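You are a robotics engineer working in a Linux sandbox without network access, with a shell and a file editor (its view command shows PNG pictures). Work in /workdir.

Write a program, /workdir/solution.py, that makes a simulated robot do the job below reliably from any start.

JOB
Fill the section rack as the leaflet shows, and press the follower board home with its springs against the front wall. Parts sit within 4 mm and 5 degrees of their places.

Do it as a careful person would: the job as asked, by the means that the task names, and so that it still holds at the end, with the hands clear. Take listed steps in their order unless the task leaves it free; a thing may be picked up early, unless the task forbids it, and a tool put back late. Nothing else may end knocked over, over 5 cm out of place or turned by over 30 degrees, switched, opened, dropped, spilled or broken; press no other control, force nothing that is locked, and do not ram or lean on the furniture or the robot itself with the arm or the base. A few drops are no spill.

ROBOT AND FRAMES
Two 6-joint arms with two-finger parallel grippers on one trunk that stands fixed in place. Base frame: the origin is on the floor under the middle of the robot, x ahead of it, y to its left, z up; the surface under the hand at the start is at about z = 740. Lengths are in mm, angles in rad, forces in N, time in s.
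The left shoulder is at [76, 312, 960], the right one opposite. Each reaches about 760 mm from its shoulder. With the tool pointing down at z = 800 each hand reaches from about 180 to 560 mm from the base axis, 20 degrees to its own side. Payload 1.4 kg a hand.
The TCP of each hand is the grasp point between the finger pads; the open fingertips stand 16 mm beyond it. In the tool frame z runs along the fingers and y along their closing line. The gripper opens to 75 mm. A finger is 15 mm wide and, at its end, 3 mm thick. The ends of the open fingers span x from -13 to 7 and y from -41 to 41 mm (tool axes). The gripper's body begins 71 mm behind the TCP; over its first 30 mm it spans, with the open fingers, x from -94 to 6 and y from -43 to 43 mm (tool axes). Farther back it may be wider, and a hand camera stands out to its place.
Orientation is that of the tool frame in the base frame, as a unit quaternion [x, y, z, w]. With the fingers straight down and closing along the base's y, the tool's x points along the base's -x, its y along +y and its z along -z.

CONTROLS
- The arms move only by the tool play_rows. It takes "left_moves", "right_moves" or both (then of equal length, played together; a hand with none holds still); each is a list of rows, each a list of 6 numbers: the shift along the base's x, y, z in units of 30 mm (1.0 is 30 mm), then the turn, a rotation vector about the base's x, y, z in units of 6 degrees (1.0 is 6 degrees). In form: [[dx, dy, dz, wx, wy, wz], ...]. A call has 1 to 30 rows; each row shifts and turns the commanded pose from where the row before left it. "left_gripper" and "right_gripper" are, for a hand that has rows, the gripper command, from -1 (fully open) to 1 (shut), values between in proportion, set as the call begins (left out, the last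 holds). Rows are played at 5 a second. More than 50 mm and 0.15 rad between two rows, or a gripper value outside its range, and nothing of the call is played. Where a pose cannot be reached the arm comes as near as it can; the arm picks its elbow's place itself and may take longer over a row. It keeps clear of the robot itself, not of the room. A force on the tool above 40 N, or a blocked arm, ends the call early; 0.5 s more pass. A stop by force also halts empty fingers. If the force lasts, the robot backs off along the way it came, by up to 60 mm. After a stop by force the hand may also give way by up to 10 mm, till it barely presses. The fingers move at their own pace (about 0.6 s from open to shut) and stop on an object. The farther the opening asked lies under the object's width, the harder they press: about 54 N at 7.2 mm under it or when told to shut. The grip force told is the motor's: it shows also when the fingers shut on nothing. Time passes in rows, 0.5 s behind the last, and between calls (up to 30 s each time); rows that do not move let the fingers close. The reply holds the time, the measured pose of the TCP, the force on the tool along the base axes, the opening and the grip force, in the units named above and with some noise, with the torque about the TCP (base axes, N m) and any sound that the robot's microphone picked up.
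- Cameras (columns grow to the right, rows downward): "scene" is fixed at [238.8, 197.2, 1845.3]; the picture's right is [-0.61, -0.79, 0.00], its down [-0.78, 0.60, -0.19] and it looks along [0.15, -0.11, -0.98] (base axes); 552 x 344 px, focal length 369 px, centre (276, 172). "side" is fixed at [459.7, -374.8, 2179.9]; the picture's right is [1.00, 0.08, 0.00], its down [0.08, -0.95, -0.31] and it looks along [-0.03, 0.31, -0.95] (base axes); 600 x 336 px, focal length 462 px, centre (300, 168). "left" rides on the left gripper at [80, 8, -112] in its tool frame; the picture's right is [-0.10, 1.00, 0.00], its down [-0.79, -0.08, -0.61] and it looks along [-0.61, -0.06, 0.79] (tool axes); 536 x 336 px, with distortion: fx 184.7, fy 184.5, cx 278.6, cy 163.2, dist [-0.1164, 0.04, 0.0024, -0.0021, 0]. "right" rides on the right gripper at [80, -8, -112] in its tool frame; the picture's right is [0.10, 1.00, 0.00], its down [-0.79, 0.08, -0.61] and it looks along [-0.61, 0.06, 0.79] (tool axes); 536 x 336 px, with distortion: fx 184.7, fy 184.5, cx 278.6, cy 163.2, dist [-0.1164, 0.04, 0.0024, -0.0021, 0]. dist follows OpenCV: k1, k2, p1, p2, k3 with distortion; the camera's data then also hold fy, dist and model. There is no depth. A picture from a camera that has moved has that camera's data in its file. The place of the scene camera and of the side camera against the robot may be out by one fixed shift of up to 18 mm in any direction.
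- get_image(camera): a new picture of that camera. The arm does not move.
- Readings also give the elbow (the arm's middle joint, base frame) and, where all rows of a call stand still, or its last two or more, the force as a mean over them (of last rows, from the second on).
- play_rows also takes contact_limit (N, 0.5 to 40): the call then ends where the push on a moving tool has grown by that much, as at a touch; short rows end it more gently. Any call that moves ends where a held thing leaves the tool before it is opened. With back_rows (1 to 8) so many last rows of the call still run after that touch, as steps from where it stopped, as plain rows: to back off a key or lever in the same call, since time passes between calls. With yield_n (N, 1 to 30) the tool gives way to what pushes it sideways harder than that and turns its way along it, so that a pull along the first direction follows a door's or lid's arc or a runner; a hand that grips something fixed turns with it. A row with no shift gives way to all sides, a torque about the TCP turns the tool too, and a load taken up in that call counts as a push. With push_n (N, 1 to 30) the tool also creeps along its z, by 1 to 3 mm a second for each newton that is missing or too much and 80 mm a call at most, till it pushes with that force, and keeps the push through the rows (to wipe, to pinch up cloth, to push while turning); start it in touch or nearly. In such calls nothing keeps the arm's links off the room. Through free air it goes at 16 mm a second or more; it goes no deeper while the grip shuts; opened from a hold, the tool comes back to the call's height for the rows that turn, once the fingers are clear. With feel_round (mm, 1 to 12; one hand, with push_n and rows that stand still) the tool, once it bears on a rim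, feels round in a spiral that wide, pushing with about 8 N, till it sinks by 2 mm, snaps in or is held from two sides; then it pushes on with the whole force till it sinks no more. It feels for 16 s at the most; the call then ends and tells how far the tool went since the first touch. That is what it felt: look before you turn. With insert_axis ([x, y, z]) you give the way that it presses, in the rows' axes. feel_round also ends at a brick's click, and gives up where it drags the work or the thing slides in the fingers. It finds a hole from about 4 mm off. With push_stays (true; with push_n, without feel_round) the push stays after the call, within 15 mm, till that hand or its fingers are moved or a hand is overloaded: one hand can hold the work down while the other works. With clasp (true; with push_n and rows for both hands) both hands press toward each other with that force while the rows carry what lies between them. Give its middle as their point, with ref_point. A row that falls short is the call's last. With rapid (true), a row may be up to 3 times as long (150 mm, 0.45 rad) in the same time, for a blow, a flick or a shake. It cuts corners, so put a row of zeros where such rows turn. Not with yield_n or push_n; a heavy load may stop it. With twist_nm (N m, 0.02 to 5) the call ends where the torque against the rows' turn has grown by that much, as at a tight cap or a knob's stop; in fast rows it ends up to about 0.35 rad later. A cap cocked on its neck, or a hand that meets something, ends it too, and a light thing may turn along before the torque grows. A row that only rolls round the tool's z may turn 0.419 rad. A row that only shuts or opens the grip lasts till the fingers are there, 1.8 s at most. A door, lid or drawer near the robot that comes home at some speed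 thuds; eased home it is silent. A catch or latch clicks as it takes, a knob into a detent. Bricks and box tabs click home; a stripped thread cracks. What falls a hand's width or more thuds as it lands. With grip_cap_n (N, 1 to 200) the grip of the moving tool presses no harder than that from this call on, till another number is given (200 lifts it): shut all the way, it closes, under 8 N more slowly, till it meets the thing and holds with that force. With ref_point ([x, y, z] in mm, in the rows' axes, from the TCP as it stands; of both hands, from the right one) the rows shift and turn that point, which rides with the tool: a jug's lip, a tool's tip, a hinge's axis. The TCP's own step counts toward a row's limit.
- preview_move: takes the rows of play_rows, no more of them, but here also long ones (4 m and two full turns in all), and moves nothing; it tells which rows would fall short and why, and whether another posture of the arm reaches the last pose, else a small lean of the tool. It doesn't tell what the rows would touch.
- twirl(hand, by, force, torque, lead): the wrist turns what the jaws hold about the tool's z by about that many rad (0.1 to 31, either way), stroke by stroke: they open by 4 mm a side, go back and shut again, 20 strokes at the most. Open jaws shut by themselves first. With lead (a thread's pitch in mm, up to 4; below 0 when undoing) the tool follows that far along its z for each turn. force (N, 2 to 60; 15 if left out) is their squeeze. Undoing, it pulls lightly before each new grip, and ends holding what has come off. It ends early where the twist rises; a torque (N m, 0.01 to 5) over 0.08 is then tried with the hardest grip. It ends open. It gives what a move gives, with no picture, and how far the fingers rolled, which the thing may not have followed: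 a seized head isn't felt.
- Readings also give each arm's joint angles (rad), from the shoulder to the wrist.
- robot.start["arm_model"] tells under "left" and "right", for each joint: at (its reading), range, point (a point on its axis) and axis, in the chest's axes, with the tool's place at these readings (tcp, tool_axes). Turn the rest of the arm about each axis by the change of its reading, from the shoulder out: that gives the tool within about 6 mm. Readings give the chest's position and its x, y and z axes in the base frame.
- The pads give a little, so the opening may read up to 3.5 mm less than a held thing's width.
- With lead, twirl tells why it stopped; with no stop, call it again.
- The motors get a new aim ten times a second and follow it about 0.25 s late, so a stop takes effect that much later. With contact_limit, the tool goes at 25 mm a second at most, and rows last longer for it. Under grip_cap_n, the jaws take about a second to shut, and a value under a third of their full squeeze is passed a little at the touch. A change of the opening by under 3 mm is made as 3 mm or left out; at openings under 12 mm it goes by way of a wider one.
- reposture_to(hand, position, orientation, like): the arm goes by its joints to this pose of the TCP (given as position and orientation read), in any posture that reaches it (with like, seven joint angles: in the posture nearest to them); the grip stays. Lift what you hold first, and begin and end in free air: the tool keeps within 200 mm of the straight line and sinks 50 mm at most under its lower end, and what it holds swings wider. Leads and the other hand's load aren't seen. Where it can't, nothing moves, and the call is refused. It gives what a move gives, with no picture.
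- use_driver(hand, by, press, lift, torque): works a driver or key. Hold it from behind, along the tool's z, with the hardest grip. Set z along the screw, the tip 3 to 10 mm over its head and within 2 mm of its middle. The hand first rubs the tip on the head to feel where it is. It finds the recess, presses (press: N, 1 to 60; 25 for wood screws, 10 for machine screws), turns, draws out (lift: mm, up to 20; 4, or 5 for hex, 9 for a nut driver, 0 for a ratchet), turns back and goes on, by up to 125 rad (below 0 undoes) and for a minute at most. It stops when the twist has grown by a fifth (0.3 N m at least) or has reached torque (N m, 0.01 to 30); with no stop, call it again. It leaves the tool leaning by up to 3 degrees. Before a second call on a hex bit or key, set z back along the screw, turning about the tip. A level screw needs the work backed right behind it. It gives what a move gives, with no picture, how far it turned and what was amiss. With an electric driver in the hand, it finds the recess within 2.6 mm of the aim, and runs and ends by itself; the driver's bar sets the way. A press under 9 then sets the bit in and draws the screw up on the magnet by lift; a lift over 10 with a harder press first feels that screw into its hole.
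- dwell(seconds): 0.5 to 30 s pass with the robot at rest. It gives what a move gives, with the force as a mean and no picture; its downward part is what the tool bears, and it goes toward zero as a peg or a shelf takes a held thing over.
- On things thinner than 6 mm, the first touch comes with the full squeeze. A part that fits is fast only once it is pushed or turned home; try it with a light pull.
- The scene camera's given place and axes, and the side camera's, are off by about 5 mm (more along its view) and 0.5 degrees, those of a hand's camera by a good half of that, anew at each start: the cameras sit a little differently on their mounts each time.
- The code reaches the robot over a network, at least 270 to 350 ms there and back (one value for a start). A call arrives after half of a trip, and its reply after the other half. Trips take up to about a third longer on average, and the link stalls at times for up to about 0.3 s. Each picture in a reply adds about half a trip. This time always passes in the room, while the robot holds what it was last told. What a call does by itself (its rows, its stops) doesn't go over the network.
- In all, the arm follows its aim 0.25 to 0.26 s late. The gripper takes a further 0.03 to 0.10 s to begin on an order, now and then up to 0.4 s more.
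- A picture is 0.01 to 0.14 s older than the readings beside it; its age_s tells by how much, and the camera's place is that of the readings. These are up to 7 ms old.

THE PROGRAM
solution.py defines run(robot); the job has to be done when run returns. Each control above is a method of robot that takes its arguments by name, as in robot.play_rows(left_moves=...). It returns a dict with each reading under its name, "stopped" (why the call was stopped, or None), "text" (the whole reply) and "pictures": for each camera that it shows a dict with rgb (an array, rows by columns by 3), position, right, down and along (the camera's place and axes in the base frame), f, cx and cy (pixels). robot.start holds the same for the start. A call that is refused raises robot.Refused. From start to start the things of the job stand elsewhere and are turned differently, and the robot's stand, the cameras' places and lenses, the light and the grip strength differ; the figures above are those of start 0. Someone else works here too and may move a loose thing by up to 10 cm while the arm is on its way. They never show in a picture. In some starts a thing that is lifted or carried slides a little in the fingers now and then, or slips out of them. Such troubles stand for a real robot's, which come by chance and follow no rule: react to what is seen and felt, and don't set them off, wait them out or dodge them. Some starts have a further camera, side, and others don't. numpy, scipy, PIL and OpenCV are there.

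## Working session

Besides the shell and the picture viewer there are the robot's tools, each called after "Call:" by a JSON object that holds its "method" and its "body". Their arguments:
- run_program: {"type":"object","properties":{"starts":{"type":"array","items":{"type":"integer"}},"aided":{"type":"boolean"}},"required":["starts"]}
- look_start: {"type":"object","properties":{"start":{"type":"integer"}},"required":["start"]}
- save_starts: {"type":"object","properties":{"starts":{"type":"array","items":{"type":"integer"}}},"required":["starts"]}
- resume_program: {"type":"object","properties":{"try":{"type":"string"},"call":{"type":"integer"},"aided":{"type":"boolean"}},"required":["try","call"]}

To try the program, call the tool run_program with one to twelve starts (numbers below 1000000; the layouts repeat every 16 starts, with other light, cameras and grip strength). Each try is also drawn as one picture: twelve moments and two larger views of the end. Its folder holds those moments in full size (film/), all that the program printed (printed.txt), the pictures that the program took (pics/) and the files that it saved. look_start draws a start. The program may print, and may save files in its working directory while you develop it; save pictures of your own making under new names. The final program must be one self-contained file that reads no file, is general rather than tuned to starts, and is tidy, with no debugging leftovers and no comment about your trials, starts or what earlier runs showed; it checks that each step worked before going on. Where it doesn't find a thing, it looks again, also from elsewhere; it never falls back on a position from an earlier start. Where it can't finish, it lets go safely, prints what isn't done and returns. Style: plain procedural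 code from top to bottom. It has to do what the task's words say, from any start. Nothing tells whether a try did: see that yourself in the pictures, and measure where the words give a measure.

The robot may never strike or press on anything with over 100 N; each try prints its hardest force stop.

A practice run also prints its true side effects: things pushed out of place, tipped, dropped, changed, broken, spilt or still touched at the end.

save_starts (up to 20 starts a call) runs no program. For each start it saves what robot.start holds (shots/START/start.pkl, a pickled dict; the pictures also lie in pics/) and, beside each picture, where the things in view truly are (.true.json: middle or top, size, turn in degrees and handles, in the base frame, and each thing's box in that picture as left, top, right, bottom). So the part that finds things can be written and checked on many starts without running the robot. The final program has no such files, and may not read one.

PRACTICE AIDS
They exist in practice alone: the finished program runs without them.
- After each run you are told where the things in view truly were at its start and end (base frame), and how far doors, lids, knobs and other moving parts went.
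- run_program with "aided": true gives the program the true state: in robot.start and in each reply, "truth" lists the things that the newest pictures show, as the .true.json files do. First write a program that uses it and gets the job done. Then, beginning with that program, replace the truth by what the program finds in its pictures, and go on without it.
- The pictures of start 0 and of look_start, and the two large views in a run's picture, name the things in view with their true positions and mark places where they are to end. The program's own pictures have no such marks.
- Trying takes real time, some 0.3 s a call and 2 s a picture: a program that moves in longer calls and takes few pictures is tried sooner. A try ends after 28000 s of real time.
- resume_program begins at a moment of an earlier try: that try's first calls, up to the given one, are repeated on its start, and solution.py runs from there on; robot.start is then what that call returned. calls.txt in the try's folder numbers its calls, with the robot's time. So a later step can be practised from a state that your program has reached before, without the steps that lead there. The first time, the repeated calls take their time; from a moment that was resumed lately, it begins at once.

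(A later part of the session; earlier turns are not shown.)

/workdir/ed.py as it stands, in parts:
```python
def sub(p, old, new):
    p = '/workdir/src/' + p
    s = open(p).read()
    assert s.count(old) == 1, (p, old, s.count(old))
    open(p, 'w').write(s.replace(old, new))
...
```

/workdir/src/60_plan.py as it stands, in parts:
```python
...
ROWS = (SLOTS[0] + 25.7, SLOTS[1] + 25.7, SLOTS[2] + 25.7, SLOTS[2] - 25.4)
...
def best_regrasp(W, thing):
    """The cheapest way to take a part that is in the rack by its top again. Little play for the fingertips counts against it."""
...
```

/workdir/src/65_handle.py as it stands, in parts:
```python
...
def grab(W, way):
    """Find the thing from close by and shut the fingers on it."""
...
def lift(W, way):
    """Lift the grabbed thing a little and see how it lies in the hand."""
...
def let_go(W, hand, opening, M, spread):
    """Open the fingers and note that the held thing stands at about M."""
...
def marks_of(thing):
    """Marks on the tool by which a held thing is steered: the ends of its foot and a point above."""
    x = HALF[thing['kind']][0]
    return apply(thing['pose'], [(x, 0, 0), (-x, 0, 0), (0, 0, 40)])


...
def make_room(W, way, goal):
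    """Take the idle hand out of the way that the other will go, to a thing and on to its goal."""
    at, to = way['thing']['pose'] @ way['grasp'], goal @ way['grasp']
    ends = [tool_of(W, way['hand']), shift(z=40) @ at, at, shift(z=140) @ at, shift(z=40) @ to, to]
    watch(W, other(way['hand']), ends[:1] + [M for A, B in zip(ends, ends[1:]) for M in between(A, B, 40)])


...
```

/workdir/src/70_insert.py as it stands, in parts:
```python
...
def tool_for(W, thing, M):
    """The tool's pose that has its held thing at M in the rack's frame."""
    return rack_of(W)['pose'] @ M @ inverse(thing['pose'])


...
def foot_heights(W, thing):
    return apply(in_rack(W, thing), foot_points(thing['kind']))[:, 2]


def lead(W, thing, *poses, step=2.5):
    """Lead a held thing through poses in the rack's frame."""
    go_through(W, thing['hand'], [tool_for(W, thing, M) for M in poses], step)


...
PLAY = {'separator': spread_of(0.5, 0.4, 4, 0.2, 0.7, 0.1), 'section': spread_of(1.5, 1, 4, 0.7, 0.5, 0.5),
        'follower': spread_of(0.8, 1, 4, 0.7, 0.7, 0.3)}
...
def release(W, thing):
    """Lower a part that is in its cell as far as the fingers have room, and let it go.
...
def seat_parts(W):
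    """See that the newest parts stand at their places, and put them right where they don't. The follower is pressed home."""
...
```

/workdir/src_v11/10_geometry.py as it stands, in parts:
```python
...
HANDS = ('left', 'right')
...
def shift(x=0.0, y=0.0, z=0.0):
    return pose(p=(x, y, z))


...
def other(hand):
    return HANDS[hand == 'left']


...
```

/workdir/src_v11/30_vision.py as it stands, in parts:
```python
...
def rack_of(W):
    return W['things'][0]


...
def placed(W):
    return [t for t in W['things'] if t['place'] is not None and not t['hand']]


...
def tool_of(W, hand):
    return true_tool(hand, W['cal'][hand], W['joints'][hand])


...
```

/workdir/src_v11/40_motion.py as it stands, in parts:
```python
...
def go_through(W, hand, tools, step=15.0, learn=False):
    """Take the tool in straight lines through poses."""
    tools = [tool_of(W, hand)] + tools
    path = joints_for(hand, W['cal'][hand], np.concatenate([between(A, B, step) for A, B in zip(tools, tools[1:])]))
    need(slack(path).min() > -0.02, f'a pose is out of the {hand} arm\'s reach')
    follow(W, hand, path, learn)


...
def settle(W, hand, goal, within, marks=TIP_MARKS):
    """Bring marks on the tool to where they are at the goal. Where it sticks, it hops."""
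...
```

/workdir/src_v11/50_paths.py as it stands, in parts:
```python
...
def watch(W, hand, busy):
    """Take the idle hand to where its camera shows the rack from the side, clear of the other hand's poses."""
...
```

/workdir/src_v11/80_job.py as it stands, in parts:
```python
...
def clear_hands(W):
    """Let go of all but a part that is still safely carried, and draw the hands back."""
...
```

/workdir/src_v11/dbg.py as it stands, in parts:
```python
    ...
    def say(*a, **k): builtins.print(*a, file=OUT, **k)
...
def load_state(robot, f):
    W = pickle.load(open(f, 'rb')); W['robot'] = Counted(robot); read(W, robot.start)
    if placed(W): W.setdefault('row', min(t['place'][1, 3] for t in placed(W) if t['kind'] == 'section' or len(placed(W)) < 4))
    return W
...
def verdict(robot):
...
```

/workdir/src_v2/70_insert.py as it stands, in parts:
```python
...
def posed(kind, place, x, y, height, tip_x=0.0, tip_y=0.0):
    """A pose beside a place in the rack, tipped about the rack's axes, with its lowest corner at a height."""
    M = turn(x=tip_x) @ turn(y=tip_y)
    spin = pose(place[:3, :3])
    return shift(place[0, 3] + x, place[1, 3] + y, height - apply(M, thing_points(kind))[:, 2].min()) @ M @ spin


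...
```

```bash
cd /workdir && cat src/65_handle.py src/70_insert.py
```

```text
# ---------------------------------------------------------------- looking and holding

PINCH = shift(z=8)
# How a thing may have slid and swung between the fingers, the small slides first.
SLIDES = np.array([PINCH @ shift(x, 0, z) @ turn(y=angle) @ inverse(PINCH)
                   for x, z, angle in product(sorted(range(-36, 37, 3), key=abs), range(-9, 19, 3), np.arange(-27, 28, 1.5))])


def refit(W, views, wanted, wide=False, slide=np.eye(4)):
    """The merit and the estimate that views give if the wanted things have moved a little, or widely, or slid."""
    trial = fork(W)
    rack, things = rack_of(trial), []
    moved_to(trial, rack, rack['pose'], (4 if wide else 1) * spread_of(1, 1, 0, 0, 0, 0.3))
    for thing, copy in zip(W['things'], trial['things']):
        if thing in wanted and thing['hand']:
            # boards stay square to the pads
            give = {'follower': 0.5, 'separator': 0.1}.get(thing['kind'], 1)
            copy['pose'] = slide @ copy['pose']
            unsettle(trial, [copy], PINCH, (3 if wide else 1) * spread_of(1, 0.2 * give, 1, 0.7 * give, 1, 0.4 * give))
        elif thing in wanted and copy is not rack and (thing['kind'] == 'section' or thing not in placed(W)):
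            unsettle(trial, [copy], copy['pose'], (4 if wide else 1) * spread_of(2.5, 2.5, 0, 0, 0, 1.5))
        # separators in their stand are too easily taken for one another
        if thing in wanted or thing['kind'] != 'separator' or thing not in loose(W):
            things.append(copy)
    return update(trial, views, things, 14 if wide else len(views)), trial


def estimate(W, views, wanted, thorough):
    """Of the small, the wide and the sliding moves of the wanted things, take that which fits the views best."""
    score, first = refit(W, views, wanted)
    results = [(score + 10, first)]
    copies = [(thing, copy) for thing, copy in zip(W['things'], first['things']) if thing in wanted]
    for thing, copy in copies:
        if thing['hand'] and (len(views) > 1 or thing['kind'] == 'section'):
            slides = SLIDES if thorough or not is_seen(copy, 0.6) else SLIDES[:len(SLIDES) // 5]
            for slide in slides[likeliest(first, views, thing['kind'], tool_of(first, thing['hand']) @ slides @ thing['pose'])]:
                if apart(thing['kind'], slide @ thing['pose'], copy['pose']) > 2.5:
                    results.append(refit(W, views, wanted, slide=slide))
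    if not all(is_seen(copy, 0.62) for _, copy in copies):
        results.append(refit(W, views, wanted, wide=True))
    adopt(W, max(results, key=lambda result: result[0])[1])


def look(W, hands, *wanted, thorough=False):
    """Take pictures into the estimate; they must show the wanted things."""
    estimate(W, [snap(W, hand) for hand in hands], wanted, thorough)
    for thing in wanted:
        need(is_seen(thing, 0.58 if thing['kind'] == 'rack' else 0.47), f"the {thing['kind']} is not where it should be")


def is_gripping(W, hand, width):
    return max(0.45, width - 6) < W['opening'][hand] < width + 2.5


def grab(W, way):
    """Find the thing from close by and shut the fingers on it."""
    hand, thing, grasp = way['hand'], way['thing'], way['grasp']
    travel(W, hand, pose_of(W, thing) @ grasp @ shift(z=-40), CEILING - 30 * (grasp[2, 2] > -0.7))
    set_grip(W, hand, way['width'] + way['spare'])
    look(W, HANDS if thing['hand'] else [hand], thing)
    at = pose_of(W, thing) @ grasp
    settle(W, hand, at @ shift(z=-25), 3)
    if way['spare'] < 10:
        settle(W, hand, at @ shift(z=-14), 0.9)
        go_through(W, hand, [at], 2)
    settle(W, hand, at, 1.3)
    set_grip(W, hand, 0)
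    need(is_gripping(W, hand, way['width']), f"the fingers have missed the {thing['kind']}")


def note_grip(W, way):
    """The fingers centre a thing and turn it square to them, but a section can rock on its thin rail."""
    hand, thing, rail = way['hand'], way['thing'], way['width'] > 30
    off = untwist(inverse(tool_of(W, hand)) @ pose_of(W, thing) @ way['grasp'] @ PINCH) - untwist(PINCH)
    thing.update(hand=hand, width=way['width'])
    put_at(W, thing, PINCH @ twist(off * [1, 0, 1, rail, 1, 0]) @ inverse(way['grasp'] @ PINCH),
           spread_of(1.5, 0.5, 1.5, 2 if rail else 0.25, 1.5, 0.3), PINCH)


def lift(W, way):
    """Lift the grabbed thing a little and see how it lies in the hand."""
    hand, thing = way['hand'], way['thing']
    thing['home'] = thing['pose']
    note_grip(W, way)
    go_through(W, hand, [shift(z=25) @ tool_of(W, hand)])
    need(is_gripping(W, hand, way['width']), f"the {thing['kind']} has slipped out")
    look(W, [hand], thing)


def let_go(W, hand, opening, M, spread):
    """Open the fingers and note that the held thing stands at about M."""
    thing = held_by(W, hand)
    follow(W, hand, [W['joints'][hand]])
    set_grip(W, hand, opening)
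    thing['hand'] = None
    put_at(W, thing, M, spread)


def back_off(W, hand):
    go_through(W, hand, [tool_of(W, hand) @ shift(z=-40)])


def marks_of(thing):
    """Marks on the tool by which a held thing is steered: the ends of its foot and a point above."""
    x = HALF[thing['kind']][0]
    return apply(thing['pose'], [(x, 0, 0), (-x, 0, 0), (0, 0, 40)])


def way_down(W, thing, spot):
    return way_up(W, thing['hand'], shift(z=12) @ spot @ inverse(thing['pose']), CEILING + 12)[::-1]


def set_down(W, thing, spot):
    """Stand the held thing on a spot of the table."""
    hand = thing['hand']
    travel(W, hand, true_tool(hand, W['cal'][hand], way_down(W, thing, spot)[0]))
    look(W, HANDS, thing, thorough=True)
    follow(W, hand, way_down(W, thing, spot), learn=True)
    look(W, HANDS, thing)
    settle(W, hand, shift(z=8) @ spot @ inverse(thing['pose']), 1.5, marks_of(thing))
    follow(W, hand, [nodded(W, hand, W['joints'][hand], mm) for mm in (3, 6, 9, 12, 14)])
    let_go(W, hand, thing['width'] + 16, upright(pose_of(W, thing), spot[2, 3]), standing(thing['kind'], 2, 1))
    back_off(W, hand)
    look(W, [hand], thing)


def make_room(W, way, goal):
    """Take the idle hand out of the way that the other will go, to a thing and on to its goal."""
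    at, to = way['thing']['pose'] @ way['grasp'], goal @ way['grasp']
    ends = [tool_of(W, way['hand']), shift(z=40) @ at, at, shift(z=140) @ at, shift(z=40) @ to, to]
    watch(W, other(way['hand']), ends[:1] + [M for A, B in zip(ends, ends[1:]) for M in between(A, B, 40)])


def drag(W, way):
    """Slide the rack over the table to its goal."""
    hand, rack = way['hand'], way['thing']
    make_room(W, way, way['goal'])
    grab(W, way)
    rack.setdefault('home', rack['pose'])
    hold = inverse(rack['pose']) @ tool_of(W, hand)
    go_through(W, hand, [shift(z=2) @ M @ hold for M in (rack['pose'], way['goal'])] + [way['goal'] @ hold], 6)
    follow(W, hand, [W['joints'][hand]])
    set_grip(W, hand, way['width'] + 18)
    moved_to(W, rack, upright(tool_of(W, hand) @ inverse(hold), TABLE), standing('rack', 3, 2))
    back_off(W, hand)
    look(W, [hand], rack)


def push(W, way):
    """Push the rack over the table to its goal, with the open fingers against the outside of a wall."""
    hand, rack, clear = way['hand'], way['thing'], way['clear'] @ way['grasp']
    make_room(W, way, way['goal'])
    travel(W, hand, shift(z=40) @ rack['pose'] @ clear)
    set_grip(W, hand, way['width'])
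    look(W, HANDS, rack)
    settle(W, hand, rack['pose'] @ clear, 3)
    shove(W, hand, way['goal'] @ way['grasp'])
    gone = (tool_of(W, hand) - rack['pose'] @ way['grasp'])[:2, 3]
    moved_to(W, rack, shift(*gone) @ rack['pose'], standing('rack', 5, 3))
    go_through(W, hand, [rack['pose'] @ clear, shift(z=40) @ rack['pose'] @ clear], 6)
    look(W, HANDS, rack)


def move(W, way):
    """Stand a part on another spot of the table; a fallen section is turned upright on the way."""
    thing, lie = way['thing'], way.get('lie', np.eye(4))
    as_found = dict(way, grasp=lie @ way['grasp'])
    make_room(W, as_found, shift(z=140) @ way['goal'] @ inverse(lie))
    grab(W, as_found)
    if 'lie' in way:
        thing.update(kind='section', pose=thing['pose'] @ lie)
    lift(W, way)
    set_down(W, thing, way['goal'])


def hand_over(W, way):
    """Hold a board up in the air and let the other hand take it."""
    taker, thing = way['hand'], way['thing']
    giver = other(taker)
    park(W, taker)
    travel(W, giver, way['goal'] @ inverse(thing['pose']))
    need(is_gripping(W, giver, way['width']), f"the {thing['kind']} has slipped out")
    look(W, [giver], thing, thorough=True)
    grab(W, way)
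    note_grip(W, way)
    set_grip(W, giver, way['width'] + 18)
    back_off(W, giver)
    park(W, giver)
    need(is_gripping(W, taker, way['width']), f"the {thing['kind']} has slipped out")
    look(W, [taker], thing)


def nodded(W, hand, q, mm):
    """Motor angles with the shoulder alone lowered so that the tool sinks by so much."""
    reach = np.linalg.norm((forward(hand, q)[:3, 3] - shoulder(hand))[:2]) - 20
    return q + [0, mm / reach, 0, 0, 0, 0]


# ---------------------------------------------------------------- putting parts into the rack

def tool_for(W, thing, M):
    """The tool's pose that has its held thing at M in the rack's frame."""
    return rack_of(W)['pose'] @ M @ inverse(thing['pose'])


def in_rack(W, thing):
    return inverse(rack_of(W)['pose']) @ pose_of(W, thing)


def foot_heights(W, thing):
    return apply(in_rack(W, thing), foot_points(thing['kind']))[:, 2]


def lead(W, thing, *poses, step=2.5):
    """Lead a held thing through poses in the rack's frame."""
    go_through(W, thing['hand'], [tool_for(W, thing, M) for M in poses], step)


def line_up(W, thing, M, above, within):
    """Look and correct until the shoulder alone can bring the held thing down to M."""
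    hand = thing['hand']
    for _ in range(3):
        q = joints_for(hand, W['cal'][hand], tool_for(W, thing, M))
        goal = true_tool(hand, W['cal'][hand], nodded(W, hand, q, -above))
        need(slack(q) > 0, f"the {thing['kind']} cannot be brought to its place as it is held")
        error = error_to(W, hand, goal, marks_of(thing))
        settle(W, hand, goal, within, marks_of(thing))
        if error < 5:
            break
        look(W, HANDS, rack_of(W), thing)


def dip(W, thing, height):
    """Sink the held thing's lowest corner to a height in the rack. One joint alone keeps its line best."""
    hand, way = thing['hand'], foot_heights(W, thing).min() - height
    follow(W, hand, [nodded(W, hand, W['joints'][hand], way * k / 4) for k in range(1, 5)])


def seen_heights(W, thing):
    look(W, HANDS, rack_of(W), thing)
    return foot_heights(W, thing)


def enter_separator(W, thing, place, stray):
    """One corner goes into its slot first, then the other. Returns whether both are in."""
    s, rim = low_end(W, thing['hand'], place), RACK_HEIGHT
    line_up(W, thing, posed('separator', place, -0.9 * s, stray, rim - 0.5, 0, 4 * s), 4.5, 0.8)
    dip(W, thing, rim - 10)
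    if seen_heights(W, thing).min() > rim - 2.5:
        return False
    line_up(W, thing, posed('separator', place, 0.1 * s, stray, rim - 10.4, 0, 2.5 * s), 4.5, 0.8)
    dip(W, thing, rim - 20)
    if seen_heights(W, thing).max() < rim - 2.5:
        return True
    # the second corner bears on the rim, and is rubbed about until it drops
    M, pivot = shift(3 * s, 0, -6) @ in_rack(W, thing), shift(113 * s, place[1, 3])
    lead(W, thing, *[pivot @ turn(z=angle) @ inverse(pivot) @ M for angle in (0, 1.2, -1.2, 0)], step=1.5)
    return seen_heights(W, thing).max() < rim - 2.5


def enter_rim(W, thing, place, y):
    """One end goes in first and feels for the side wall, or pushes a neighbour to it; then the other end follows.

    Returns whether both are in."""
    kind, s, rim = thing['kind'], low_end(W, thing['hand'], place), RACK_HEIGHT
    clear = max([3] + [4 - s * offset_of(W, t)[0] for t in neighbours(W, place)])
    line_up(W, thing, posed(kind, place, -clear * s, y, rim, 0, TIP[kind] * s), 5, 1.3)
    dip(W, thing, rim - 7)
    lead(W, thing, posed(kind, place, 2.5 * s, y, rim - 7.5, 0, TIP[kind] * s), posed(kind, place, 2 * s, y, rim - 10))
    return seen_heights(W, thing).max() < rim - 4


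def enter_section(W, thing, place, stray):
    """Below the rim, the front edge drops behind its separator and pushes it on. Returns whether it is in its cell."""
    top, front = SEPARATOR_TOP, place[1, 3] < SLOTS[2]
    if not enter_rim(W, thing, place, (-5 if front else -1.5) + stray):
        return False
    if front:
        steps = [(-5, top - 8), (1.5, top - 16)]
    else:
        steps = [(4.5 + stray, top + 2, 8), (4 + stray, top - 7, 8), (-4.5, top - 8, 8), (-4, top - 13, 3), (-1.5, top - 18)]
    lead(W, thing, *[posed('section', place, 0, *step) for step in steps])
    return seen_heights(W, thing).max() < top - 5


def enter_follower(W, thing, place, stray):
    return enter_rim(W, thing, place, stray - 3)


PLAY = {'separator': spread_of(0.5, 0.4, 4, 0.2, 0.7, 0.1), 'section': spread_of(1.5, 1, 4, 0.7, 0.5, 0.5),
        'follower': spread_of(0.8, 1, 4, 0.7, 0.7, 0.3)}
ENTER = {'separator': enter_separator, 'section': enter_section, 'follower': enter_follower}


def release(W, thing):
    """Lower a part that is in its cell as far as the fingers have room, and let it go.

    The front row is open to the front, and might bounce away. Its foot is set against the separator, and it leans forward
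    where that lets the fingers take it further down."""
    hand, kind, place = thing['hand'], thing['kind'], thing['place']
    front = place[1, 3] == ROWS[-1]
    tips = [0] + [tip for tip in (3, 6) if front and is_in_reach(W, hand, tool_for(W, thing, posed(kind, place, 0, 0, 0, tip)))]
    heights = {(opening, tip): release_height(W, thing, place, inverse(thing['pose']), opening, tip) or 36
               for opening, tip in product(thing['width'] + np.array([4, 7, 10]), tips)}
    opening, tip = min(heights, key=lambda choice: heights[choice] - 0.6 * choice[0] + 0.5 * choice[1])
    height, first, y = heights[opening, tip], min(92, foot_heights(W, thing).min() - 5), 1.5 * front
    lead(W, thing, posed(kind, place, 0, y, first), posed(kind, place, 0, y, height + 8, tip), step=8)
    lead(W, thing, posed(kind, place, 0, y, height - 4 * (height == place[2, 3]), tip))
    let_go(W, hand, opening, rack_of(W)['pose'] @ place, PLAY[kind])
    # rising in the plane of the fingers, they don't hook the part
    M = tool_of(W, hand)
    go_through(W, hand, [shift(*way * ([0, 0, 1] - M[2, 1] * M[:3, 1])) @ M for way in (15, 45)], 4)


def insert(W, thing, place):
    """Bring the held part into its cell of the rack and let it go."""
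    hand, kind = thing['hand'], thing['kind']
    above = tool_for(W, thing, arrival(W, hand, kind, place))
    travel(W, hand, above)
    watch(W, other(hand), list(between(above, tool_for(W, thing, place), 40)) + [above])
    look(W, HANDS, rack_of(W), thing, thorough=True)
    for stray in (0, 0, -0.7, 0.7, -1.2, 1.2):
        if ENTER[kind](W, thing, place, stray):
            thing['place'], W['row'] = place, place[1, 3]
            release(W, thing)
            return
        lead(W, thing, shift(z=RACK_HEIGHT + 6 - foot_heights(W, thing).min()) @ in_rack(W, thing), step=5)
    raise Trouble(f'the {kind} does not go in')


def offset_of(W, thing):
    """The way from a part's place to its middle, along the rack's axes."""
    return middle_of(thing['kind'], in_rack(W, thing)) - middle_of(thing['kind'], thing['place'])


def is_seated(W, thing):
    """Whether a part is near enough to its place where it is free. Along its row it is put right by its neighbour."""
    x, y, z = offset_of(W, thing)
    return max(-y, z - 0.5) < 3.3 and max(y, -z) < 5 and abs(x) < 12


def press(W, thing, beyond):
    """Press on the middle of a board's top edge with the shut fingers, aiming so far beyond its seat."""
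    rack, top = rack_of(W)['pose'], HEIGHT[thing['kind']]
    pushes = np.array([pinch(0, 0, top, heading, lean) @ shift(x=-2) for heading in (0, 180) for lean in range(-25, 26, 5)])
    down = shift(z=thing['place'][2, 3] - in_rack(W, thing)[2, 3] - beyond)
    costs = {hand: 10 * (1 + pushes[:, 2, 2]) + picking(W, hand, thing['pose'] @ pushes) for hand in HANDS}
    hand = min(HANDS, key=lambda hand: costs[hand].min() + np.linalg.norm(tool_of(W, hand)[:3, 3] - rack[:3, 3]) / 50)
    at = thing['pose'] @ pushes[costs[hand].argmin()]
    watch(W, other(hand), [tool_of(W, hand), shift(z=40) @ at, at])
    travel(W, hand, shift(z=25) @ at)
    set_grip(W, hand, 0)
    look(W, HANDS, rack_of(W), thing)
    at = thing['pose'] @ pushes[costs[hand].argmin()]
    settle(W, hand, shift(z=6) @ at, 1.2)
    go_through(W, hand, [at, down @ at], 3)
    go_through(W, hand, [shift(z=45) @ at], 6)
    unsettle(W, [thing], thing['pose'], spread_of(1, 1, 6, 0.5, 1, 0.3))


def newest_row(W):
    """The parts of the row that was filled last; the follower counts with the row that it presses on."""
    return [t for t in placed(W) if t['place'][1, 3] in (W['row'], max(W['row'], ROWS[-1]))]


def seat_parts(W):
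    """See that the newest parts stand at their places, and put them right where they don't. The follower is pressed home."""
    parts = newest_row(W)
    for attempt in range(4):
        look(W, HANDS, rack_of(W), *parts)
        amiss = [t for t in parts if not is_seated(W, t) or (t['kind'] == 'follower' and not attempt)]
        if not amiss:
            return
        part = max(amiss, key=lambda t: (t['kind'] == 'follower', np.linalg.norm(offset_of(W, t)[1:])))
        need(attempt < 3, f"a {part['kind']} does not sit at its place")
        if part['kind'] == 'follower':
            press(W, part, (10, 25, 45)[attempt])
        else:
            way = best_regrasp(W, part)
            need(way, f"a {part['kind']} is off its place and cannot be taken again")
            make_room(W, way, part['pose'])
            grab(W, way)
            lift(W, way)
            release(W, part)
```

```bash
cd /workdir && cat src/80_job.py src/dbg.py
```

```text
# ---------------------------------------------------------------- the job

# The left camera's places and what it looks at; the right one's are their mirror images.
LOOKOUTS = (((220, 380, 1100), (420, 400, 800)), ((170, 300, 1090), (290, 150, 790)), ((230, 200, 1110), (430, 20, 830)),
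            ((330, 280, 1060), (450, 20, 830)), ((330, 480, 1060), (460, 280, 800)), ((230, 520, 1070), (430, 500, 800)),
            ((340, 170, 1050), (560, 220, 800)), ((300, 240, 1060), (450, 430, 790)), ((210, 150, 1070), (310, 330, 790)))


def survey(W, stray):
    """Views of the whole table by the free hands, from places that stray from the lookouts by up to so much."""
    views = []
    for hand in free_hands(W):
        set_grip(W, hand, 75)
        for lookout in LOOKOUTS:
            eye, target = (np.array(lookout) + W['random'].uniform(-stray, stray, (2, 3)) * [1, 1, 0]) * [1, SIDE[hand], 1]
            if is_in_reach(W, hand, aim(W, hand, eye, target)):
                travel(W, hand, aim(W, hand, eye, target), CEILING + 32)
                views.append(snap(W, hand))
        park(W, hand)
    return views


def note_table(W):
    """The stands stay where the boards were found. The table reaches as far as things stand on it, and on at its ends.

    Its back is left to the leaflet."""
    W['stands'] = [('stand', t['pose']) for t in loose(W) if t['kind'] in ('separator', 'follower')]
    feet = np.concatenate([apply(M, foot_points(kind))[:, :2] for kind, M in solids_but(W, None)])
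    W['table'] = feet.min(0) - [0, 160], np.array([rack_of(W)['pose'][0, 3] + 90, feet[:, 1].max() + 160])


def take_stock(W):
    """Find the rack and, if both hands are free, the loose parts."""
    views = []
    for stray in (0, 30, 45):
        views += survey(W, stray)
        found = find_rack_again(W, views) if W['things'] else find_rack(W, views)
        if found and (len(free_hands(W)) < 2 or find_parts(W, views)):
            break
    need(found, 'the rack is not to be found')
    if 'table' not in W:
        note_table(W)


def clear_rack(W):
    """A section that has fallen upright into an open cell stays there. Any other on the rack is stood on the table."""
    for thing in loose(W, 'leaning section') if len(placed(W)) >= len(SLOTS) else []:
        M = in_rack(W, thing)
        cells = [place for kind, places in STEPS if kind == 'section' for place in spins(kind, open_places(W, places))]
        place = min(cells, key=lambda place: apart('section', M, place))
        if (np.abs(untwist(inverse(place) @ M)) < spread_of(60, 25, 30, 15, 15, 15)).all():
            thing.update(kind='section', place=place)
            W['row'] = place[1, 3]
    while things := [t for t in loose(W) if gap([middle_of(t['kind'], t['pose'])], 'rack', rack_of(W)['pose']) < 20]:
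        way = best_righting(W, things)
        need(way, 'a section lies on the rack and cannot be taken')
        move(W, way)


def bring_rack_near(W):
    """Drag the rack to where the arms are sure of its far places; sections in its way are moved aside first."""
    for _ in range(6):
        way = best_rack_move(W)
        if way is None:
            return
        swept, blockers = in_the_way(W, way['goal'])
        if blockers:
            aside = best_move(W, blockers, swept)
            need(aside, 'there is no room to bring the rack nearer')
            move(W, aside)
        else:
            drag(W, way)


def pick_up(W, kind, places):
    """Pick up a part for one of the places. A section that can't be held well for them is first stood up or elsewhere."""
    rack = rack_of(W)['pose']
    least, hand, grasp = easiest_hold(W, rack, kind, places)
    way = best_way_in(W, kind, places)
    for _ in range(4 * (kind == 'section')):
        if way and way['cost'] < least + 5:
            break
        aside = best_move(W, loose(W, kind), [], (hand, grasp))
        if not aside and not way:
            aside = best_move(W, loose(W, kind), [], (other(hand), grasp)) or best_righting(W, loose(W))
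        if not aside:
            break
        move(W, aside)
        way = best_way_in(W, kind, places)
    need(loose(W, kind), f'a {kind} is missing or cannot be stood up')
    if way:
        goal = rack @ arrival(W, way['hand'], kind, way['goal'])
    else:
        way = best_offer(W, loose(W, kind)[0], places) if kind == 'follower' else None
        need(way, f'no {kind} can be brought to its place')
        goal = way['goal']
    make_room(W, way, goal)
    grab(W, way)
    lift(W, way)


def fetch(W, kind, places):
    """Get a part into a hand that can bring it to one of the places. Returns the part and its place."""
    if len(free_hands(W)) == 2:
        pick_up(W, kind, places)
    thing = next(t for t in W['things'] if t['hand'])
    if kind != 'section' and best_place(W, thing, places)[0] == np.inf:
        way = best_takeover(W, thing, thing['hand'], inverse(thing['pose']), places)
        if way:
            hand_over(W, way)
    return thing, best_place(W, thing, places)[1]


def check_parts(W):
    """Bring both cameras to the rack and see to its newest parts."""
    for hand in HANDS:
        watch(W, hand, [tool_of(W, other(hand))])
    seat_parts(W)


def fill_rack(W):
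    if placed(W) and len(free_hands(W)) == 2:
        check_parts(W)
    for kind, places in STEPS:
        while open_places(W, places):
            insert(W, *fetch(W, kind, open_places(W, places)))
            seat_parts(W)


def take_rack_back(W):
    """Push the filled rack back to where it stood, and see that its parts still sit."""
    rack = rack_of(W)
    for _ in range(5):
        way = best_push(W, rack.get('home', rack['pose']))
        if way is None:
            return
        push(W, way)
        check_parts(W)
    raise Trouble('the rack does not go back to its place')


def clear_hands(W):
    """Let go of all but a part that is still safely carried, and draw the hands back."""
    for hand in HANDS:
        thing = held_by(W, hand)
        if thing and thing['place'] is not None:
            let_go(W, hand, thing['width'] + 5, rack_of(W)['pose'] @ thing['place'], PLAY[thing['kind']])
        elif thing and not is_gripping(W, hand, thing['width']):
            forget(W, [thing])
        elif not thing and W['reading'][hand + '_grasp_force'] > 5:
            set_grip(W, hand, W['opening'][hand] + 8)
        M = tool_of(W, hand)
        if hand in free_hands(W) and M[2, 3] < ceiling_for(W, hand, M) + 20 and is_in_reach(W, hand, M @ shift(z=-40)):
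            back_off(W, hand)
    for hand in sorted(HANDS, key=lambda hand: -SIDE[hand] * tool_of(W, hand)[1, 3]):
        park(W, hand)
        anchor(W, hand)


def put_back(W, boards):
    """Stand a held section on the table and, if told, a held board in its stand."""
    for thing in [t for t in W['things'] if t['hand']]:
        if thing['kind'].endswith('section'):
            spot = best_spot(W, thing)
            need(spot is not None, 'there is no free spot for a section')
            set_down(W, thing, spot)
        elif boards:
            set_down(W, thing, thing['home'])


def put_back_by_touch(W):
    """Lower what is still held until it bears on something, at the spot that it came from, and let it go."""
    for hand in set(HANDS) - set(free_hands(W)):
        thing = held_by(W, hand)
        travel(W, hand, true_tool(hand, W['cal'][hand], way_down(W, thing, thing['home'])[0]))
        read(W, W['robot'].play_rows(**{hand + '_moves': [[0, 0, -0.2, 0, 0, 0]] * 25}, contact_limit=15))
        W['command'][hand] = forward(hand, W['joints'][hand])
        let_go(W, hand, 75, thing['home'], standing(thing['kind'], 10, 5))


def work(W):
    """Returns None if the job is done, or else why not. It is given up when several fresh looks bring it no further."""
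    progress, reason = [], None
    while progress.count(len(placed(W))) < 4:
        progress.append(len(placed(W)))
        try:
            clear_hands(W)
            take_stock(W)
            put_back(W, boards=False)
            clear_rack(W)
            bring_rack_near(W)
            fill_rack(W)
            take_rack_back(W)
            return None
        except (Trouble, W['robot'].Refused) as trouble:
            reason = str(trouble)
            print(f'Taking a fresh look, since {reason}.')
    return reason


def run(robot):
    W = new_world(robot)
    reason = work(W)
    for attempt in range(4):
        try:
            if attempt > 1:
                put_back_by_touch(W)
            clear_hands(W)
            put_back(W, boards=True)
            clear_hands(W)
            break
        except (Trouble, robot.Refused) as trouble:
            print(f'The hands are not clear yet, since {trouble}.')
    if reason is not None:
        left_out = [kind for kind, places in STEPS for _ in open_places(W, places)]
        print(f"Not done, since {reason}. Still to go in: {', '.join(left_out) or 'nothing'}.")

# ---- development helpers
import pickle, copy, time, builtins, os, traceback
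np.set_printoptions(suppress=True, linewidth=200, precision=2)
LOG = []
KINDS = {'section rack': 'rack', 'comb section': 'section', 'separator': 'separator', 'sprung follower board': 'follower'}
OFFLINE = os.environ.get('OFFLINE') == '1'
if not OFFLINE:
    OUT = open('out.txt', 'w', buffering=1)
    def say(*a, **k): builtins.print(*a, file=OUT, **k)
    def print(*a, **k): say('PRINT', *a); builtins.print(*a, **k)
else:
    say = builtins.print
def freeze(W):
    return copy.deepcopy({k: v for k, v in W.items() if k not in ('robot', 'reading', 'views')})
def save_log():
    pickle.dump(LOG, open('log.pkl', 'wb'))
def truth_things(truth):
    out = []
    for t in truth:
        if t['name'] in KINDS and abs(t['centre'][1]) < 650:
            M = shift(t['centre'][0], t['centre'][1], t['foot_top_z'][0]) @ turn(z=t['yaw'])
            if KINDS[t['name']] == 'follower': M = M @ shift(y=5.6)
            out.append((KINDS[t['name']], M))
    return out
def overlay(W, view, k=2):
    im = np.clip(view['rgb'][..., ::-1] * (220 / np.percentile(view['rgb'], 97)), 0, 255).astype(np.uint8)
    im = cv2.resize(im, None, fx=k, fy=k, interpolation=cv2.INTER_CUBIC)
    if not W['things']: return im
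    uv, n, style, J, owner, edge = edge_points(W, view, W['things'], np.zeros(len(W['cov'])))
    for u, o in zip((uv + .5) * k - .5, owner):
        cv2.circle(im, (int(round(u[0])), int(round(u[1]))), 1, (0, 0, 255) if W['things'][o]['hand'] else (0, 200, 0), -1)
    return im
def show(M):
    return '%s %s' % (np.round(M[:3, 3], 1), np.round(Rotation.from_matrix(M[:3, :3]).as_euler('ZYX', degrees=True), 1))
def showv(M):
    v = untwist(M); return '%s %s' % (np.round(v[:3], 1), np.round(np.degrees(v[3:]), 1))
def showcal(W, h):
    c = W['cal'][h]; return '%s dq %s sag %s base %s mount %s %s' % (h[0], np.degrees(c[OFFSET]).round(1), np.degrees(c[SAG]).round(1), c[BASE].round(1), c[MOUNT][:3].round(1), np.degrees(c[MOUNT][3:]).round(1))
def centre_of(W, t): return apply(pose_of(W, t), [[0, 0, HEIGHT[t['kind']] / 2]])[0]
def truth_rel(W, t):
    T = W.get('truth')
    try:
        r = [x for x in T if x['name'] == 'section rack'][0]
        c = centre_of(W, t); x = min((x for x in T if KINDS.get(x['name']) == t['kind']), key=lambda x: np.linalg.norm(np.subtract(x['centre'], c)))
    except Exception: return ''
    R = shift(*r['centre'][:2], TABLE) @ turn(z=r['yaw'])
    return 'T %s tilt %s foot %.0f R %.0f %.0f %.0f' % (apply(inverse(R), [x['centre']])[0].round(1), x['tilt'], x['foot_top_z'][0] - TABLE, *r['centre'][:2], r['yaw'])
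def est_rel(W, t):
    M = in_rack(W, t); z = foot_heights(W, t)
    N = M @ turn(z=180 * (M[0, 0] < 0))
    return 'c %s z %.1f..%.1f rot %s' % (apply(M, [[0, 0, HEIGHT[t['kind']] / 2]])[0].round(1), z.min(), z.max(), np.degrees(untwist(N)[3:]).round(1))
def save_state(W, name):
    pickle.dump(freeze(W), open(name + '.pkl', 'wb')); say('STATE', name, 't', W['reading']['t'], 'calls', CALLS[0])
def load_state(robot, f):
    W = pickle.load(open(f, 'rb')); W['robot'] = Counted(robot); read(W, robot.start)
    if placed(W): W.setdefault('row', min(t['place'][1, 3] for t in placed(W) if t['kind'] == 'section' or len(placed(W)) < 4))
    return W
CALLS = [0]; NPIC = [0]; VIEWS = []; NSTATE = [0]
class Counted:
    def __init__(s, r): s.r = r; s.start = r.start; s.Refused = r.Refused
    def __getattr__(s, n):
        f = getattr(s.r, n)
        def g(*a, **k):
            CALLS[0] += 1
            r = f(*a, **k)
            if n == 'get_image': s.truth = r.get('truth') or []
            else:
                L = [l for l in r.get('text', '').split('\n') if l and not l.startswith(('t:', 'left_', 'right_', 'chest', 'truth', 'truly'))]
                if r.get('stopped') or any('reach' in l or 'ound' in l or 'heard' in l for l in L): say('  !!', n, r.get('stopped'), [l[:300] for l in L], [np.degrees(np.delete(r[h + '_joint angles'], 2)).round() for h in HANDS if h + '_moves' in k])
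            return r
        return g
def wrap(name):
    def deco(f):
        inner = globals()[name]
        globals()[name] = lambda *a, **k: f(inner, *a, **k)
    return deco
def caller(): return [f.name for f in traceback.extract_stack() if f.name not in ('<lambda>', '_', 'caller', 'seen_heights')][-1]
def verdict(robot):
    T = []
    for c in ('scene', 'left', 'right'): T += [t for t in robot.get_image(camera=c).get('truth') or [] if t not in T]
    r = [x for x in T if x['name'] == 'section rack']
    if not r: return
    R = inverse(shift(*r[0]['centre'][:2], TABLE) @ turn(z=r[0]['yaw'])); worst = []
    for kind, places in STEPS:
        for M in places:
            want = apply(M, [(0, -4.5 * (kind == 'follower'), HEIGHT[kind] / 2)])[0]
            c = [(np.linalg.norm(apply(R, [x['centre']])[0] - want), min(x['tilt'], 180 - x['tilt']), abs((x['yaw'] - r[0]['yaw'] + 90) % 180 - 90)) for x in T if KINDS.get(x['name']) == kind]
            worst.append(min(c) if c else (999, 0, 0))
    say('VERDICT', np.max(worst, 0).round(1), [round(w[0]) for w in worst])
@wrap('make_view')
def _(f, W, hand, picture): return dict(f(W, hand, picture), rgb=picture['rgb'])
if not OFFLINE:
    @wrap('new_world')
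    def _(f, robot):
        W = f(robot); W['robot'] = Counted(robot); return W
    @wrap('snap')
    def _(f, W, hand):
        v = f(W, hand); VIEWS.append(v)
        W['truth'] = (W.get('truth', []) if len(VIEWS) > 1 else []) + W['robot'].truth
        return v
    @wrap('look')
    def _(f, W, hands, *wanted, **kw):
        VIEWS.clear(); before = freeze(W); NPIC[0] += 1; who = caller()
        try: f(W, hands, *wanted, **kw)
        finally:
            LOG.append(dict(kind='look', n=NPIC[0], before=before, wanted=[W['things'].index(t) for t in wanted], views=[{k: x for k, x in v.items() if k not in ('image', 'slopes')} for v in VIEWS], truth=W.get('truth')))
            pickle.dump(LOG.pop(), open('look_%03d.pkl' % NPIC[0], 'wb'))
            cv2.imwrite('ov_%03d.jpg' % NPIC[0], np.vstack([overlay(W, v) for v in VIEWS]))
            t = wanted[-1]
            say('  %3d %-9s %s' % (NPIC[0], who[:9], '/'.join('%d' % (100 * t['seen'][1]) + '(%d)' % t['seen'][0] * (t['seen'][0] < 30) for t in wanted)), est_rel(W, t) if t['kind'] != 'rack' else show(t['pose']), truth_rel(W, t))
    @wrap('take_stock')
    def _(f, W):
        VIEWS.clear(); before = freeze(W); NSTATE[0] += 1
        try: f(W)
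        finally:
            pickle.dump((before, [{k: x for k, x in v.items() if k not in ('image', 'slopes')} for v in VIEWS], W.get('truth')), open('stock_%d.pkl' % NSTATE[0], 'wb'))
            say('stock', len(VIEWS), 'views', ' '.join('%s(%.0f,%.0f,%.0f)' % (t['kind'][:3], *t['pose'][:2, 3], yaw_of(t['pose'])) for t in W['things'] if t['place'] is None))
            for h in HANDS: say('  ', showcal(W, h))
        save_state(W, 's%d' % NSTATE[0])
    @wrap('grab')
    def _(f, W, way):
        t = way['thing']
        say('--', t['kind'], W['things'].index(t), 'at', t['pose'][:2, 3].round(), way['hand'], 'cost %.1f' % way['cost'], 'G', show(way['grasp']), '->', way.get('goal', np.eye(4))[:2, 3].round(), round(yaw_of(way.get('goal', np.eye(4)))), 't', W['reading']['t'])
        try: f(W, way)
        finally: say('      grip', W['opening'][way['hand']])
    @wrap('clear_hands')
    def _(f, W):
        NSTATE[0] += 1; save_state(W, 's%d' % NSTATE[0]); return f(W)
    @wrap('fetch')
    def _(f, W, *a):
        NSTATE[0] += 1; save_state(W, 's%d' % NSTATE[0]); return f(W, *a)
    @wrap('let_go')
    def _(f, W, hand, *a):
        say('      let go', est_rel(W, held_by(W, hand)), 'open %.0f' % a[0]); f(W, hand, *a)
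    @wrap('line_up')
    def _(f, W, t, M, *a):
        f(W, t, M, *a); say('      lined    ', est_rel(W, t), 'q3 %.0f' % np.degrees(W['joints'][t['hand']][2]))
    @wrap('need')
    def _(f, c, why):
        if not c: say('TROUBLE', why, 'in', '>'.join(x.name for x in traceback.extract_stack() if x.name not in ('<lambda>', '_') and x.name in globals()))
        f(c, why)
    @wrap('run')
    def _(f, robot):
        try: f(robot)
        except Exception: say(traceback.format_exc()[-900:]); builtins.print('CRASH')
        verdict(robot)
if not OFFLINE:
    @wrap('push')
    def _(f, W, way):
        t = way['thing']
        say('-- push', t['pose'][:2, 3].round(), way['hand'], 'cost %.1f' % way['cost'], 'G', show(way['grasp']), '->', way['goal'][:2, 3].round(), 'home', show(t['home']), 't', W['reading']['t'])
        f(W, way)
```

```bash
cd /workdir && ls runs | tail -5; tail -70 runs/060_start196/out.txt | cut -c1-220
```

```text
058_start194
058_start195
058_start196
059_start196
060_start196
      grip 37.0
   18 lift      74 c [ 56.  -87.7  82.8] z 28.0..29.6 rot [-1.8 -0.  -0.7] T [ 55. -87.  84.] tilt 1 foot 30 R 385 125 -90
      let go c [ 54.7 -88.   60.1] z 5.4..6.7 rot [ 0.8 -0.3 -0.2] open 42
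   19 run       72/79 c [ 53.2 -85.8  58.8] z 4.4..5.2 rot [-0.4 -0.3  0.3] T [ 54. -86.  60.] tilt 0 foot 6 R 385 125 -90
spare 6
-- section 2 at [302.  73.] left cost 3.5 G [  0.    0.  114.5] [ -0.   0. 180.] -> [0. 0.] 0 t 2057.1
   20 grab      89 c [ 53.2 -85.6  58.7] z 4.5..4.9 rot [-0.2 -0.1  0.1] T [ 54. -86.  60.] tilt 0 foot 6 R 385 125 -90
      grip 37.0
   21 lift      86 c [ 49.9 -88.4  81.6] z 27.4..27.7 rot [ 0.   0.2 -0. ] T [ 50. -89.  83.] tilt 1 foot 29 R 385 125 -90
      let go c [ 52.6 -90.   58.8] z 4.6..5.0 rot [ 0.5 -0.  -0.3] open 42
   22 run       74/86 c [ 52.2 -87.6  59. ] z 4.8..5.3 rot [0.1 0.2 0.3] T [ 53. -88.  60.] tilt 0 foot 6 R 384 125 -90
spare 3.5
-- section 2 at [300.  74.] left cost 5.8 G [  0.7  -0.  114.5] [ -0.   5. 180.] -> [0. 0.] 0 t 2112.1
   23 grab      89 c [ 52.5 -87.8  58.8] z 4.5..5.1 rot [0.1 0.2 0.3] T [ 53. -88.  60.] tilt 0 foot 6 R 384 125 -90
TROUBLE the left hand does not come to its goal in run>grab>settle
      grip 42.9
FAILED the left hand does not come to its goal
STATE s1 t 2158.9 calls 232
   24 seat_part 76/82 c [ 51.7 -87.5  59. ] z 4.9..5.2 rot [0.1 0.2 0.5] T [ 53. -88.  60.] tilt 0 foot 6 R 384 125 -90
-- section 2 at [301.  74.] right cost 6.0 G [ -0.7   0.  114.5] [180.   5. 180.] -> [0. 0.] 0 t 2197.8
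   25 grab      75 c [ 51.7 -88.1  58.9] z 4.8..5.0 rot [ 0.1  0.1 -0.7] T [ 53. -88.  60.] tilt 0 foot 6 R 384 125 -90
      grip 37.0
   26 lift      73 c [ 52.5 -85.4  80.1] z 25.0..27.2 rot [ 0.9 -0.8 -0.6] T [ 52. -87.  82.] tilt 1 foot 27 R 384 125 -90
      let go c [ 54.9 -68.3  58.4] z 3.1..5.8 rot [ 2.9 -0.2  0.1] open 49
   27 seat_part 74/79 c [ 53.4 -70.4  58.8] z 4.3..5.3 rot [-0.1 -0.5  0.9] T [ 54. -70.  60.] tilt 0 foot 6 R 384 125 -90
-- section 2 at [318.  72.] left cost 3.5 G [ -1.4   0.  114.4] [ -0. -10. 180.] -> [0. 0.] 0 t 2262.1
   28 grab      88 c [ 54.  -70.4  58.4] z 4.1..4.8 rot [-0.1 -0.4  0.9] T [ 54. -70.  60.] tilt 0 foot 6 R 384 125 -90
      grip 37.0
   29 lift      87 c [ 52.  -70.2  84. ] z 29.8..30.2 rot [-0.1  0.2  0.7] T [ 53. -71.  86.] tilt 1 foot 31 R 384 125 -90
      let go c [ 48.2 -71.9  59.1] z 3.3..7.1 rot [ 2.   1.1 -0.2] open 49
   30 seat_part 75/85 c [ 45.4 -71.8  59.7] z 5.1..6.4 rot [ 0.4 -0.5  0.4] T [ 47. -72.  60.] tilt 0 foot 6 R 384 125 -90
-- section 2 at [316.  79.] left cost 3.1 G [ -7.5   0.  114.5] [ -0.   0. 180.] -> [0. 0.] 0 t 2313.5
   31 grab      84 c [ 46.4 -71.7  59.5] z 5.0..6.0 rot [ 0.3 -0.4  0.5] T [ 47. -72.  60.] tilt 0 foot 6 R 384 125 -90
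      grip 37.0
   32 lift      87 c [ 48.6 -70.2  82.8] z 27.9..29.8 rot [ 0.8 -0.7  0.3] T [ 49. -70.  84.] tilt 1 foot 30 R 384 125 -90
      let go c [ 50.8 -68.6  58.8] z 4.1..5.6 rot [-0.6  0.5 -0.1] open 49
   33 seat_part 75/81 c [ 49.7 -68.7  59.7] z 5.4..6.0 rot [ 0.3 -0.2  0.2] T [ 50. -69.  60.] tilt 0 foot 6 R 384 125 -90
STATE s2 t 2350.8 calls 317
-- section 11 at [541. -94.] right cost 2.4 G [ -6.9   0.  105.7] [180.  35. 180.] -> [-54. -66.] 180 t 2358.4
   34 grab      79 c [216.  156.2  54.1] z -0.1..0.3 rot [  0.2  -0.1 -13.6] T [217. 155.  54.] tilt 0 foot 0 R 384 125 -90
      grip 37.0
   35 lift      82 c [216.6 156.1  79.3] z 24.8..25.7 rot [  0.5  -0.3 -13.3] T [217. 155.  80.] tilt 1 foot 25 R 384 125 -90
   36 insert    84/60 c [-47.7 -69.7 191.1] z 132.2..142.4 rot [0.3 5.3 0.6] T [-49. -70. 193.] tilt 5 foot 134 R 384 125 -90
   37 line_up   80/58 c [-58.8 -69.4 179.2] z 120.5..130.4 rot [ 0.2  5.2 -0.3] T [-60. -69. 181.] tilt 5 foot 123 R 384 125 -90
      lined     c [-58.6 -71.3 179. ] z 120.2..130.1 rot [-0.2  5.1 -0.1] q3 62
   38 enter_rim 81/70 c [-54.9 -67.5 159.2] z 104.4..106.0 rot [ 0.4  0.7 -0.1] T [-55. -68. 161.] tilt 0 foot 106 R 384 125 -90
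   39 enter_sec 83/63 c [-53.8 -65.4 141.2] z 86.7..87.6 rot [-0.4 -0.3  0.6] T [-54. -65. 143.] tilt 1 foot 87 R 384 125 -90
      let go c [-53.2 -69.5  60.8] z 4.3..9.8 rot [ 5.9 -0.3  0. ] open 49
   40 seat_part 81/57(29)/76 c [-54.1 -65.4  59. ] z 4.5..5.5 rot [-0.2 -0.4 -0.2] T [-53. -65.  60.] tilt 0 foot 6 R 384 125 -90
STATE s3 t 2447.9 calls 356
-- follower 12 at [ 427. -212.] right cost 1.0 G [  1.7  -0.  110.1] [ -0.  25. 180.] -> [  0. -98.] 0 t 2455.1
   41 grab      81 c [335.2  42.8  62.3] z 8.0..8.5 rot [-0.  -0.2 89.9] T [329.  41.  62.] tilt 0 foot 8 R 384 125 -90
      grip 9.5
   42 lift      90 c [334.6  39.9  90.5] z 35.8..37.1 rot [-0.6 -0.1 89.8] T [329.  39.  90.] tilt 0 foot 35 R 384 125 -90
   43 insert    80/78 c [  7.2 -99.2 192.9] z 135.7..142.1 rot [-0.1  1.7 -0.1] T [   7. -105.  192.] tilt 2 foot 134 R 384 125 -90
   44 line_up   76/70 c [  -1.9 -101.   178.8] z 119.0..130.6 rot [0.1 3.1 0.2] T [  -3. -107.  179.] tilt 4 foot 118 R 384 125 -90
      lined     c [  -1.2 -100.4  179.4] z 119.9..131.0 rot [ 0.4  2.9 -0.2] q3 67
   45 enter_rim 77/77 c [   1.8 -100.8  159.1] z 104.8..105.4 rot [-0.   0.2  0. ] T [   1. -107.  159.] tilt 1 foot 104 R 384 125 -90
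      let go c [  0.1 -96.8  73.1] z 18.6..19.5 rot [-0.1 -0.2  0.1] open 20
   46 seat_part 81/86/82/81 c [ -0.1 -96.7  61. ] z 6.7..7.4 rot [-0.5 -0.2 -0.2] T [  -0. -102.   61.] tilt 0 foot 7 R 384 125 -90
   47 press     81/92 c [ -0.  -96.7  61.1] z 6.9..7.4 rot [-0.5 -0.1 -0.2] T [  -0. -102.   61.] tilt 0 foot 7 R 384 125 -90
   48 seat_part 83/87/81/89 c [ -0.3 -96.8  61.6] z 7.1..8.2 rot [-0.8 -0.3 -0.2] T [  -0. -102.   61.] tilt 0 foot 7 R 384 125 -90
-- push [388. 125.] left cost 0.0 G [   0.  -133.5  117. ] [ -90.    0. -180.] -> [446. 125.] home [445.9 129.1 740. ] [-89.5  -0.   -0. ] t 2574.5
   49 push      76 [388.4 124.9 740.4] [-90.4   0.1  -0.1] T [ 0.  0. 58.] tilt 0 foot 0 R 384 125 -90
   50 push      79 [431.  128.  740.4] [-89.3   0.1  -0.1] T [ 0.  0. 58.] tilt 0 foot 0 R 427 129 -89
   51 seat_part 77/89/84/79 c [ -0.3 -96.8  60.5] z 6.4..6.6 rot [-0.8 -0.  -0.3] T [   0.2 -103.    61. ] tilt 0 foot 7 R 427 129 -89
   52 press     75/71 c [ -0.3 -97.   60.6] z 6.5..6.7 rot [-0.7  0.  -0.2] T [   0.2 -103.    61. ] tilt 0 foot 7 R 427 129 -89
   53 seat_part 73/82/65/83 c [ -0.3 -97.6  61. ] z 6.8..7.3 rot [-0.9  0.1 -0.2] T [   0.2 -102.    61. ] tilt 0 foot 7 R 427 129 -89
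STATE s4 t 2664.9 calls 454
VERDICT [2.2 0.  0. ] [1, 1, 1, 0, 1, 0, 1, 0, 1, 0, 2, 1]
```

```bash
cd /workdir && python3 - <<'E'
from ed import *
sub('70_insert.py', """            lift(W, way)
            release(W, part)""", """            lift(W, way)
            over = tool_for(W, part, posed(part['kind'], part['place'], 0, 0, foot_heights(W, part).min()))
            settle(W, way['hand'], over, 1.5, marks_of(part))
            release(W, part)""")
E
cat > ex/r12.py <<'E'

def run(robot):
    W = load_state(robot, '/workdir/runs/058_start196/s17.pkl')
    part = [t for t in placed(W) if t['place'][1, 3] == ROWS[-1]][0]
    place = part['place']
    for hand in HANDS: watch(W, hand, [tool_of(W, other(hand))])
    for k, y in enumerate((-8, -22, -12, -6, -18, -9, -22)):
        try:
            say('=== seat'); seat_parts(W)
            say('=== displace', y)
            way = best_regrasp(W, part)
            make_room(W, way, part['pose'])
            grab(W, way)
            lift(W, way)
            lead(W, part, posed('section', place, 0, y, 25), posed('section', place, 0, y, 12), posed('section', place, 0, y, 7))
            let_go(W, way['hand'], 42.5, rack_of(W)['pose'] @ shift(y=y) @ place, PLAY['section'])
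            go_through(W, way['hand'], [shift(z=45) @ tool_of(W, way['hand'])], 4)
        except Trouble as t:
            say('FAILED', t); clear_hands(W)
            for hand in HANDS: watch(W, hand, [tool_of(W, other(hand))])
    say('=== seat'); seat_parts(W)
    clear_hands(W)
    verdict(robot)
E
./build.sh ex/r12.py
```

```text
(no output)
```

Call:
{"method": "resume_program", "body": {"try": "058_start196", "call": 680, "aided": true}}

```text
start 196: the program ran to its end; ended at 2447 s after 365 calls; force stops 0; side effects: none; picture: runs/061_start196/film.png
truly, at the start (base frame, mm): section rack middle [440.0, 129.0, 798.0], turned -89.0 degrees; separator middle [425.0, 539.0, 792.0], turned 0.0 degrees; separator middle [425.0, 506.0, 792.0], turned 0.0 degrees; separator middle [425.0, 471.0, 792.0], turned 0.0 degrees; comb section middle [542.0, 344.0, 794.0], turned 153.0 degrees; comb section middle [539.0, -92.0, 794.0], turned -103.0 degrees; comb section middle [429.0, 326.0, 794.0], turned -104.0 degrees; comb section middle [448.0, -79.0, 794.0], turned -90.0 degrees; comb section middle [346.0, 341.0, 794.0], turned -82.0 degrees; comb section middle [349.0, -112.0, 794.0], turned 108.0 degrees; comb section middle [240.0, 387.0, 794.0], turned -97.0 degrees; comb section middle [240.0, -99.0, 794.0], turned -120.0 degrees; sprung follower board middle [425.0, -204.0, 802.0], turned -180.0 degrees; leaflet middle [735.0, 229.0, 873.0], turned -96.0 degrees
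truly, at the end (base frame, mm): section rack middle [385.0, 125.0, 798.0], turned -90.0 degrees; separator middle [397.0, 126.0, 800.0], turned -90.0 degrees; separator middle [345.0, 125.0, 800.0], turned -90.0 degrees; separator middle [448.0, 124.0, 800.0], turned -90.0 degrees; comb section middle [422.0, 70.0, 800.0], turned 90.0 degrees; comb section middle [539.0, -92.0, 794.0], turned -103.0 degrees; comb section middle [474.0, 180.0, 800.0], turned 91.0 degrees; comb section middle [319.0, 70.0, 800.0], turned -90.0 degrees; comb section middle [474.0, 71.0, 800.0], turned 90.0 degrees; comb section middle [371.0, 70.0, 800.0], turned 90.0 degrees; comb section middle [422.0, 180.0, 800.0], turned 91.0 degrees; comb section middle [370.0, 180.0, 800.0], turned -90.0 degrees; sprung follower board middle [425.0, -204.0, 802.0], turned -180.0 degrees; divider middle [305.0, -748.0, 800.0], turned 0.0 degrees; mini frame middle [480.0, -743.0, 799.0], turned 0.0 degrees
```

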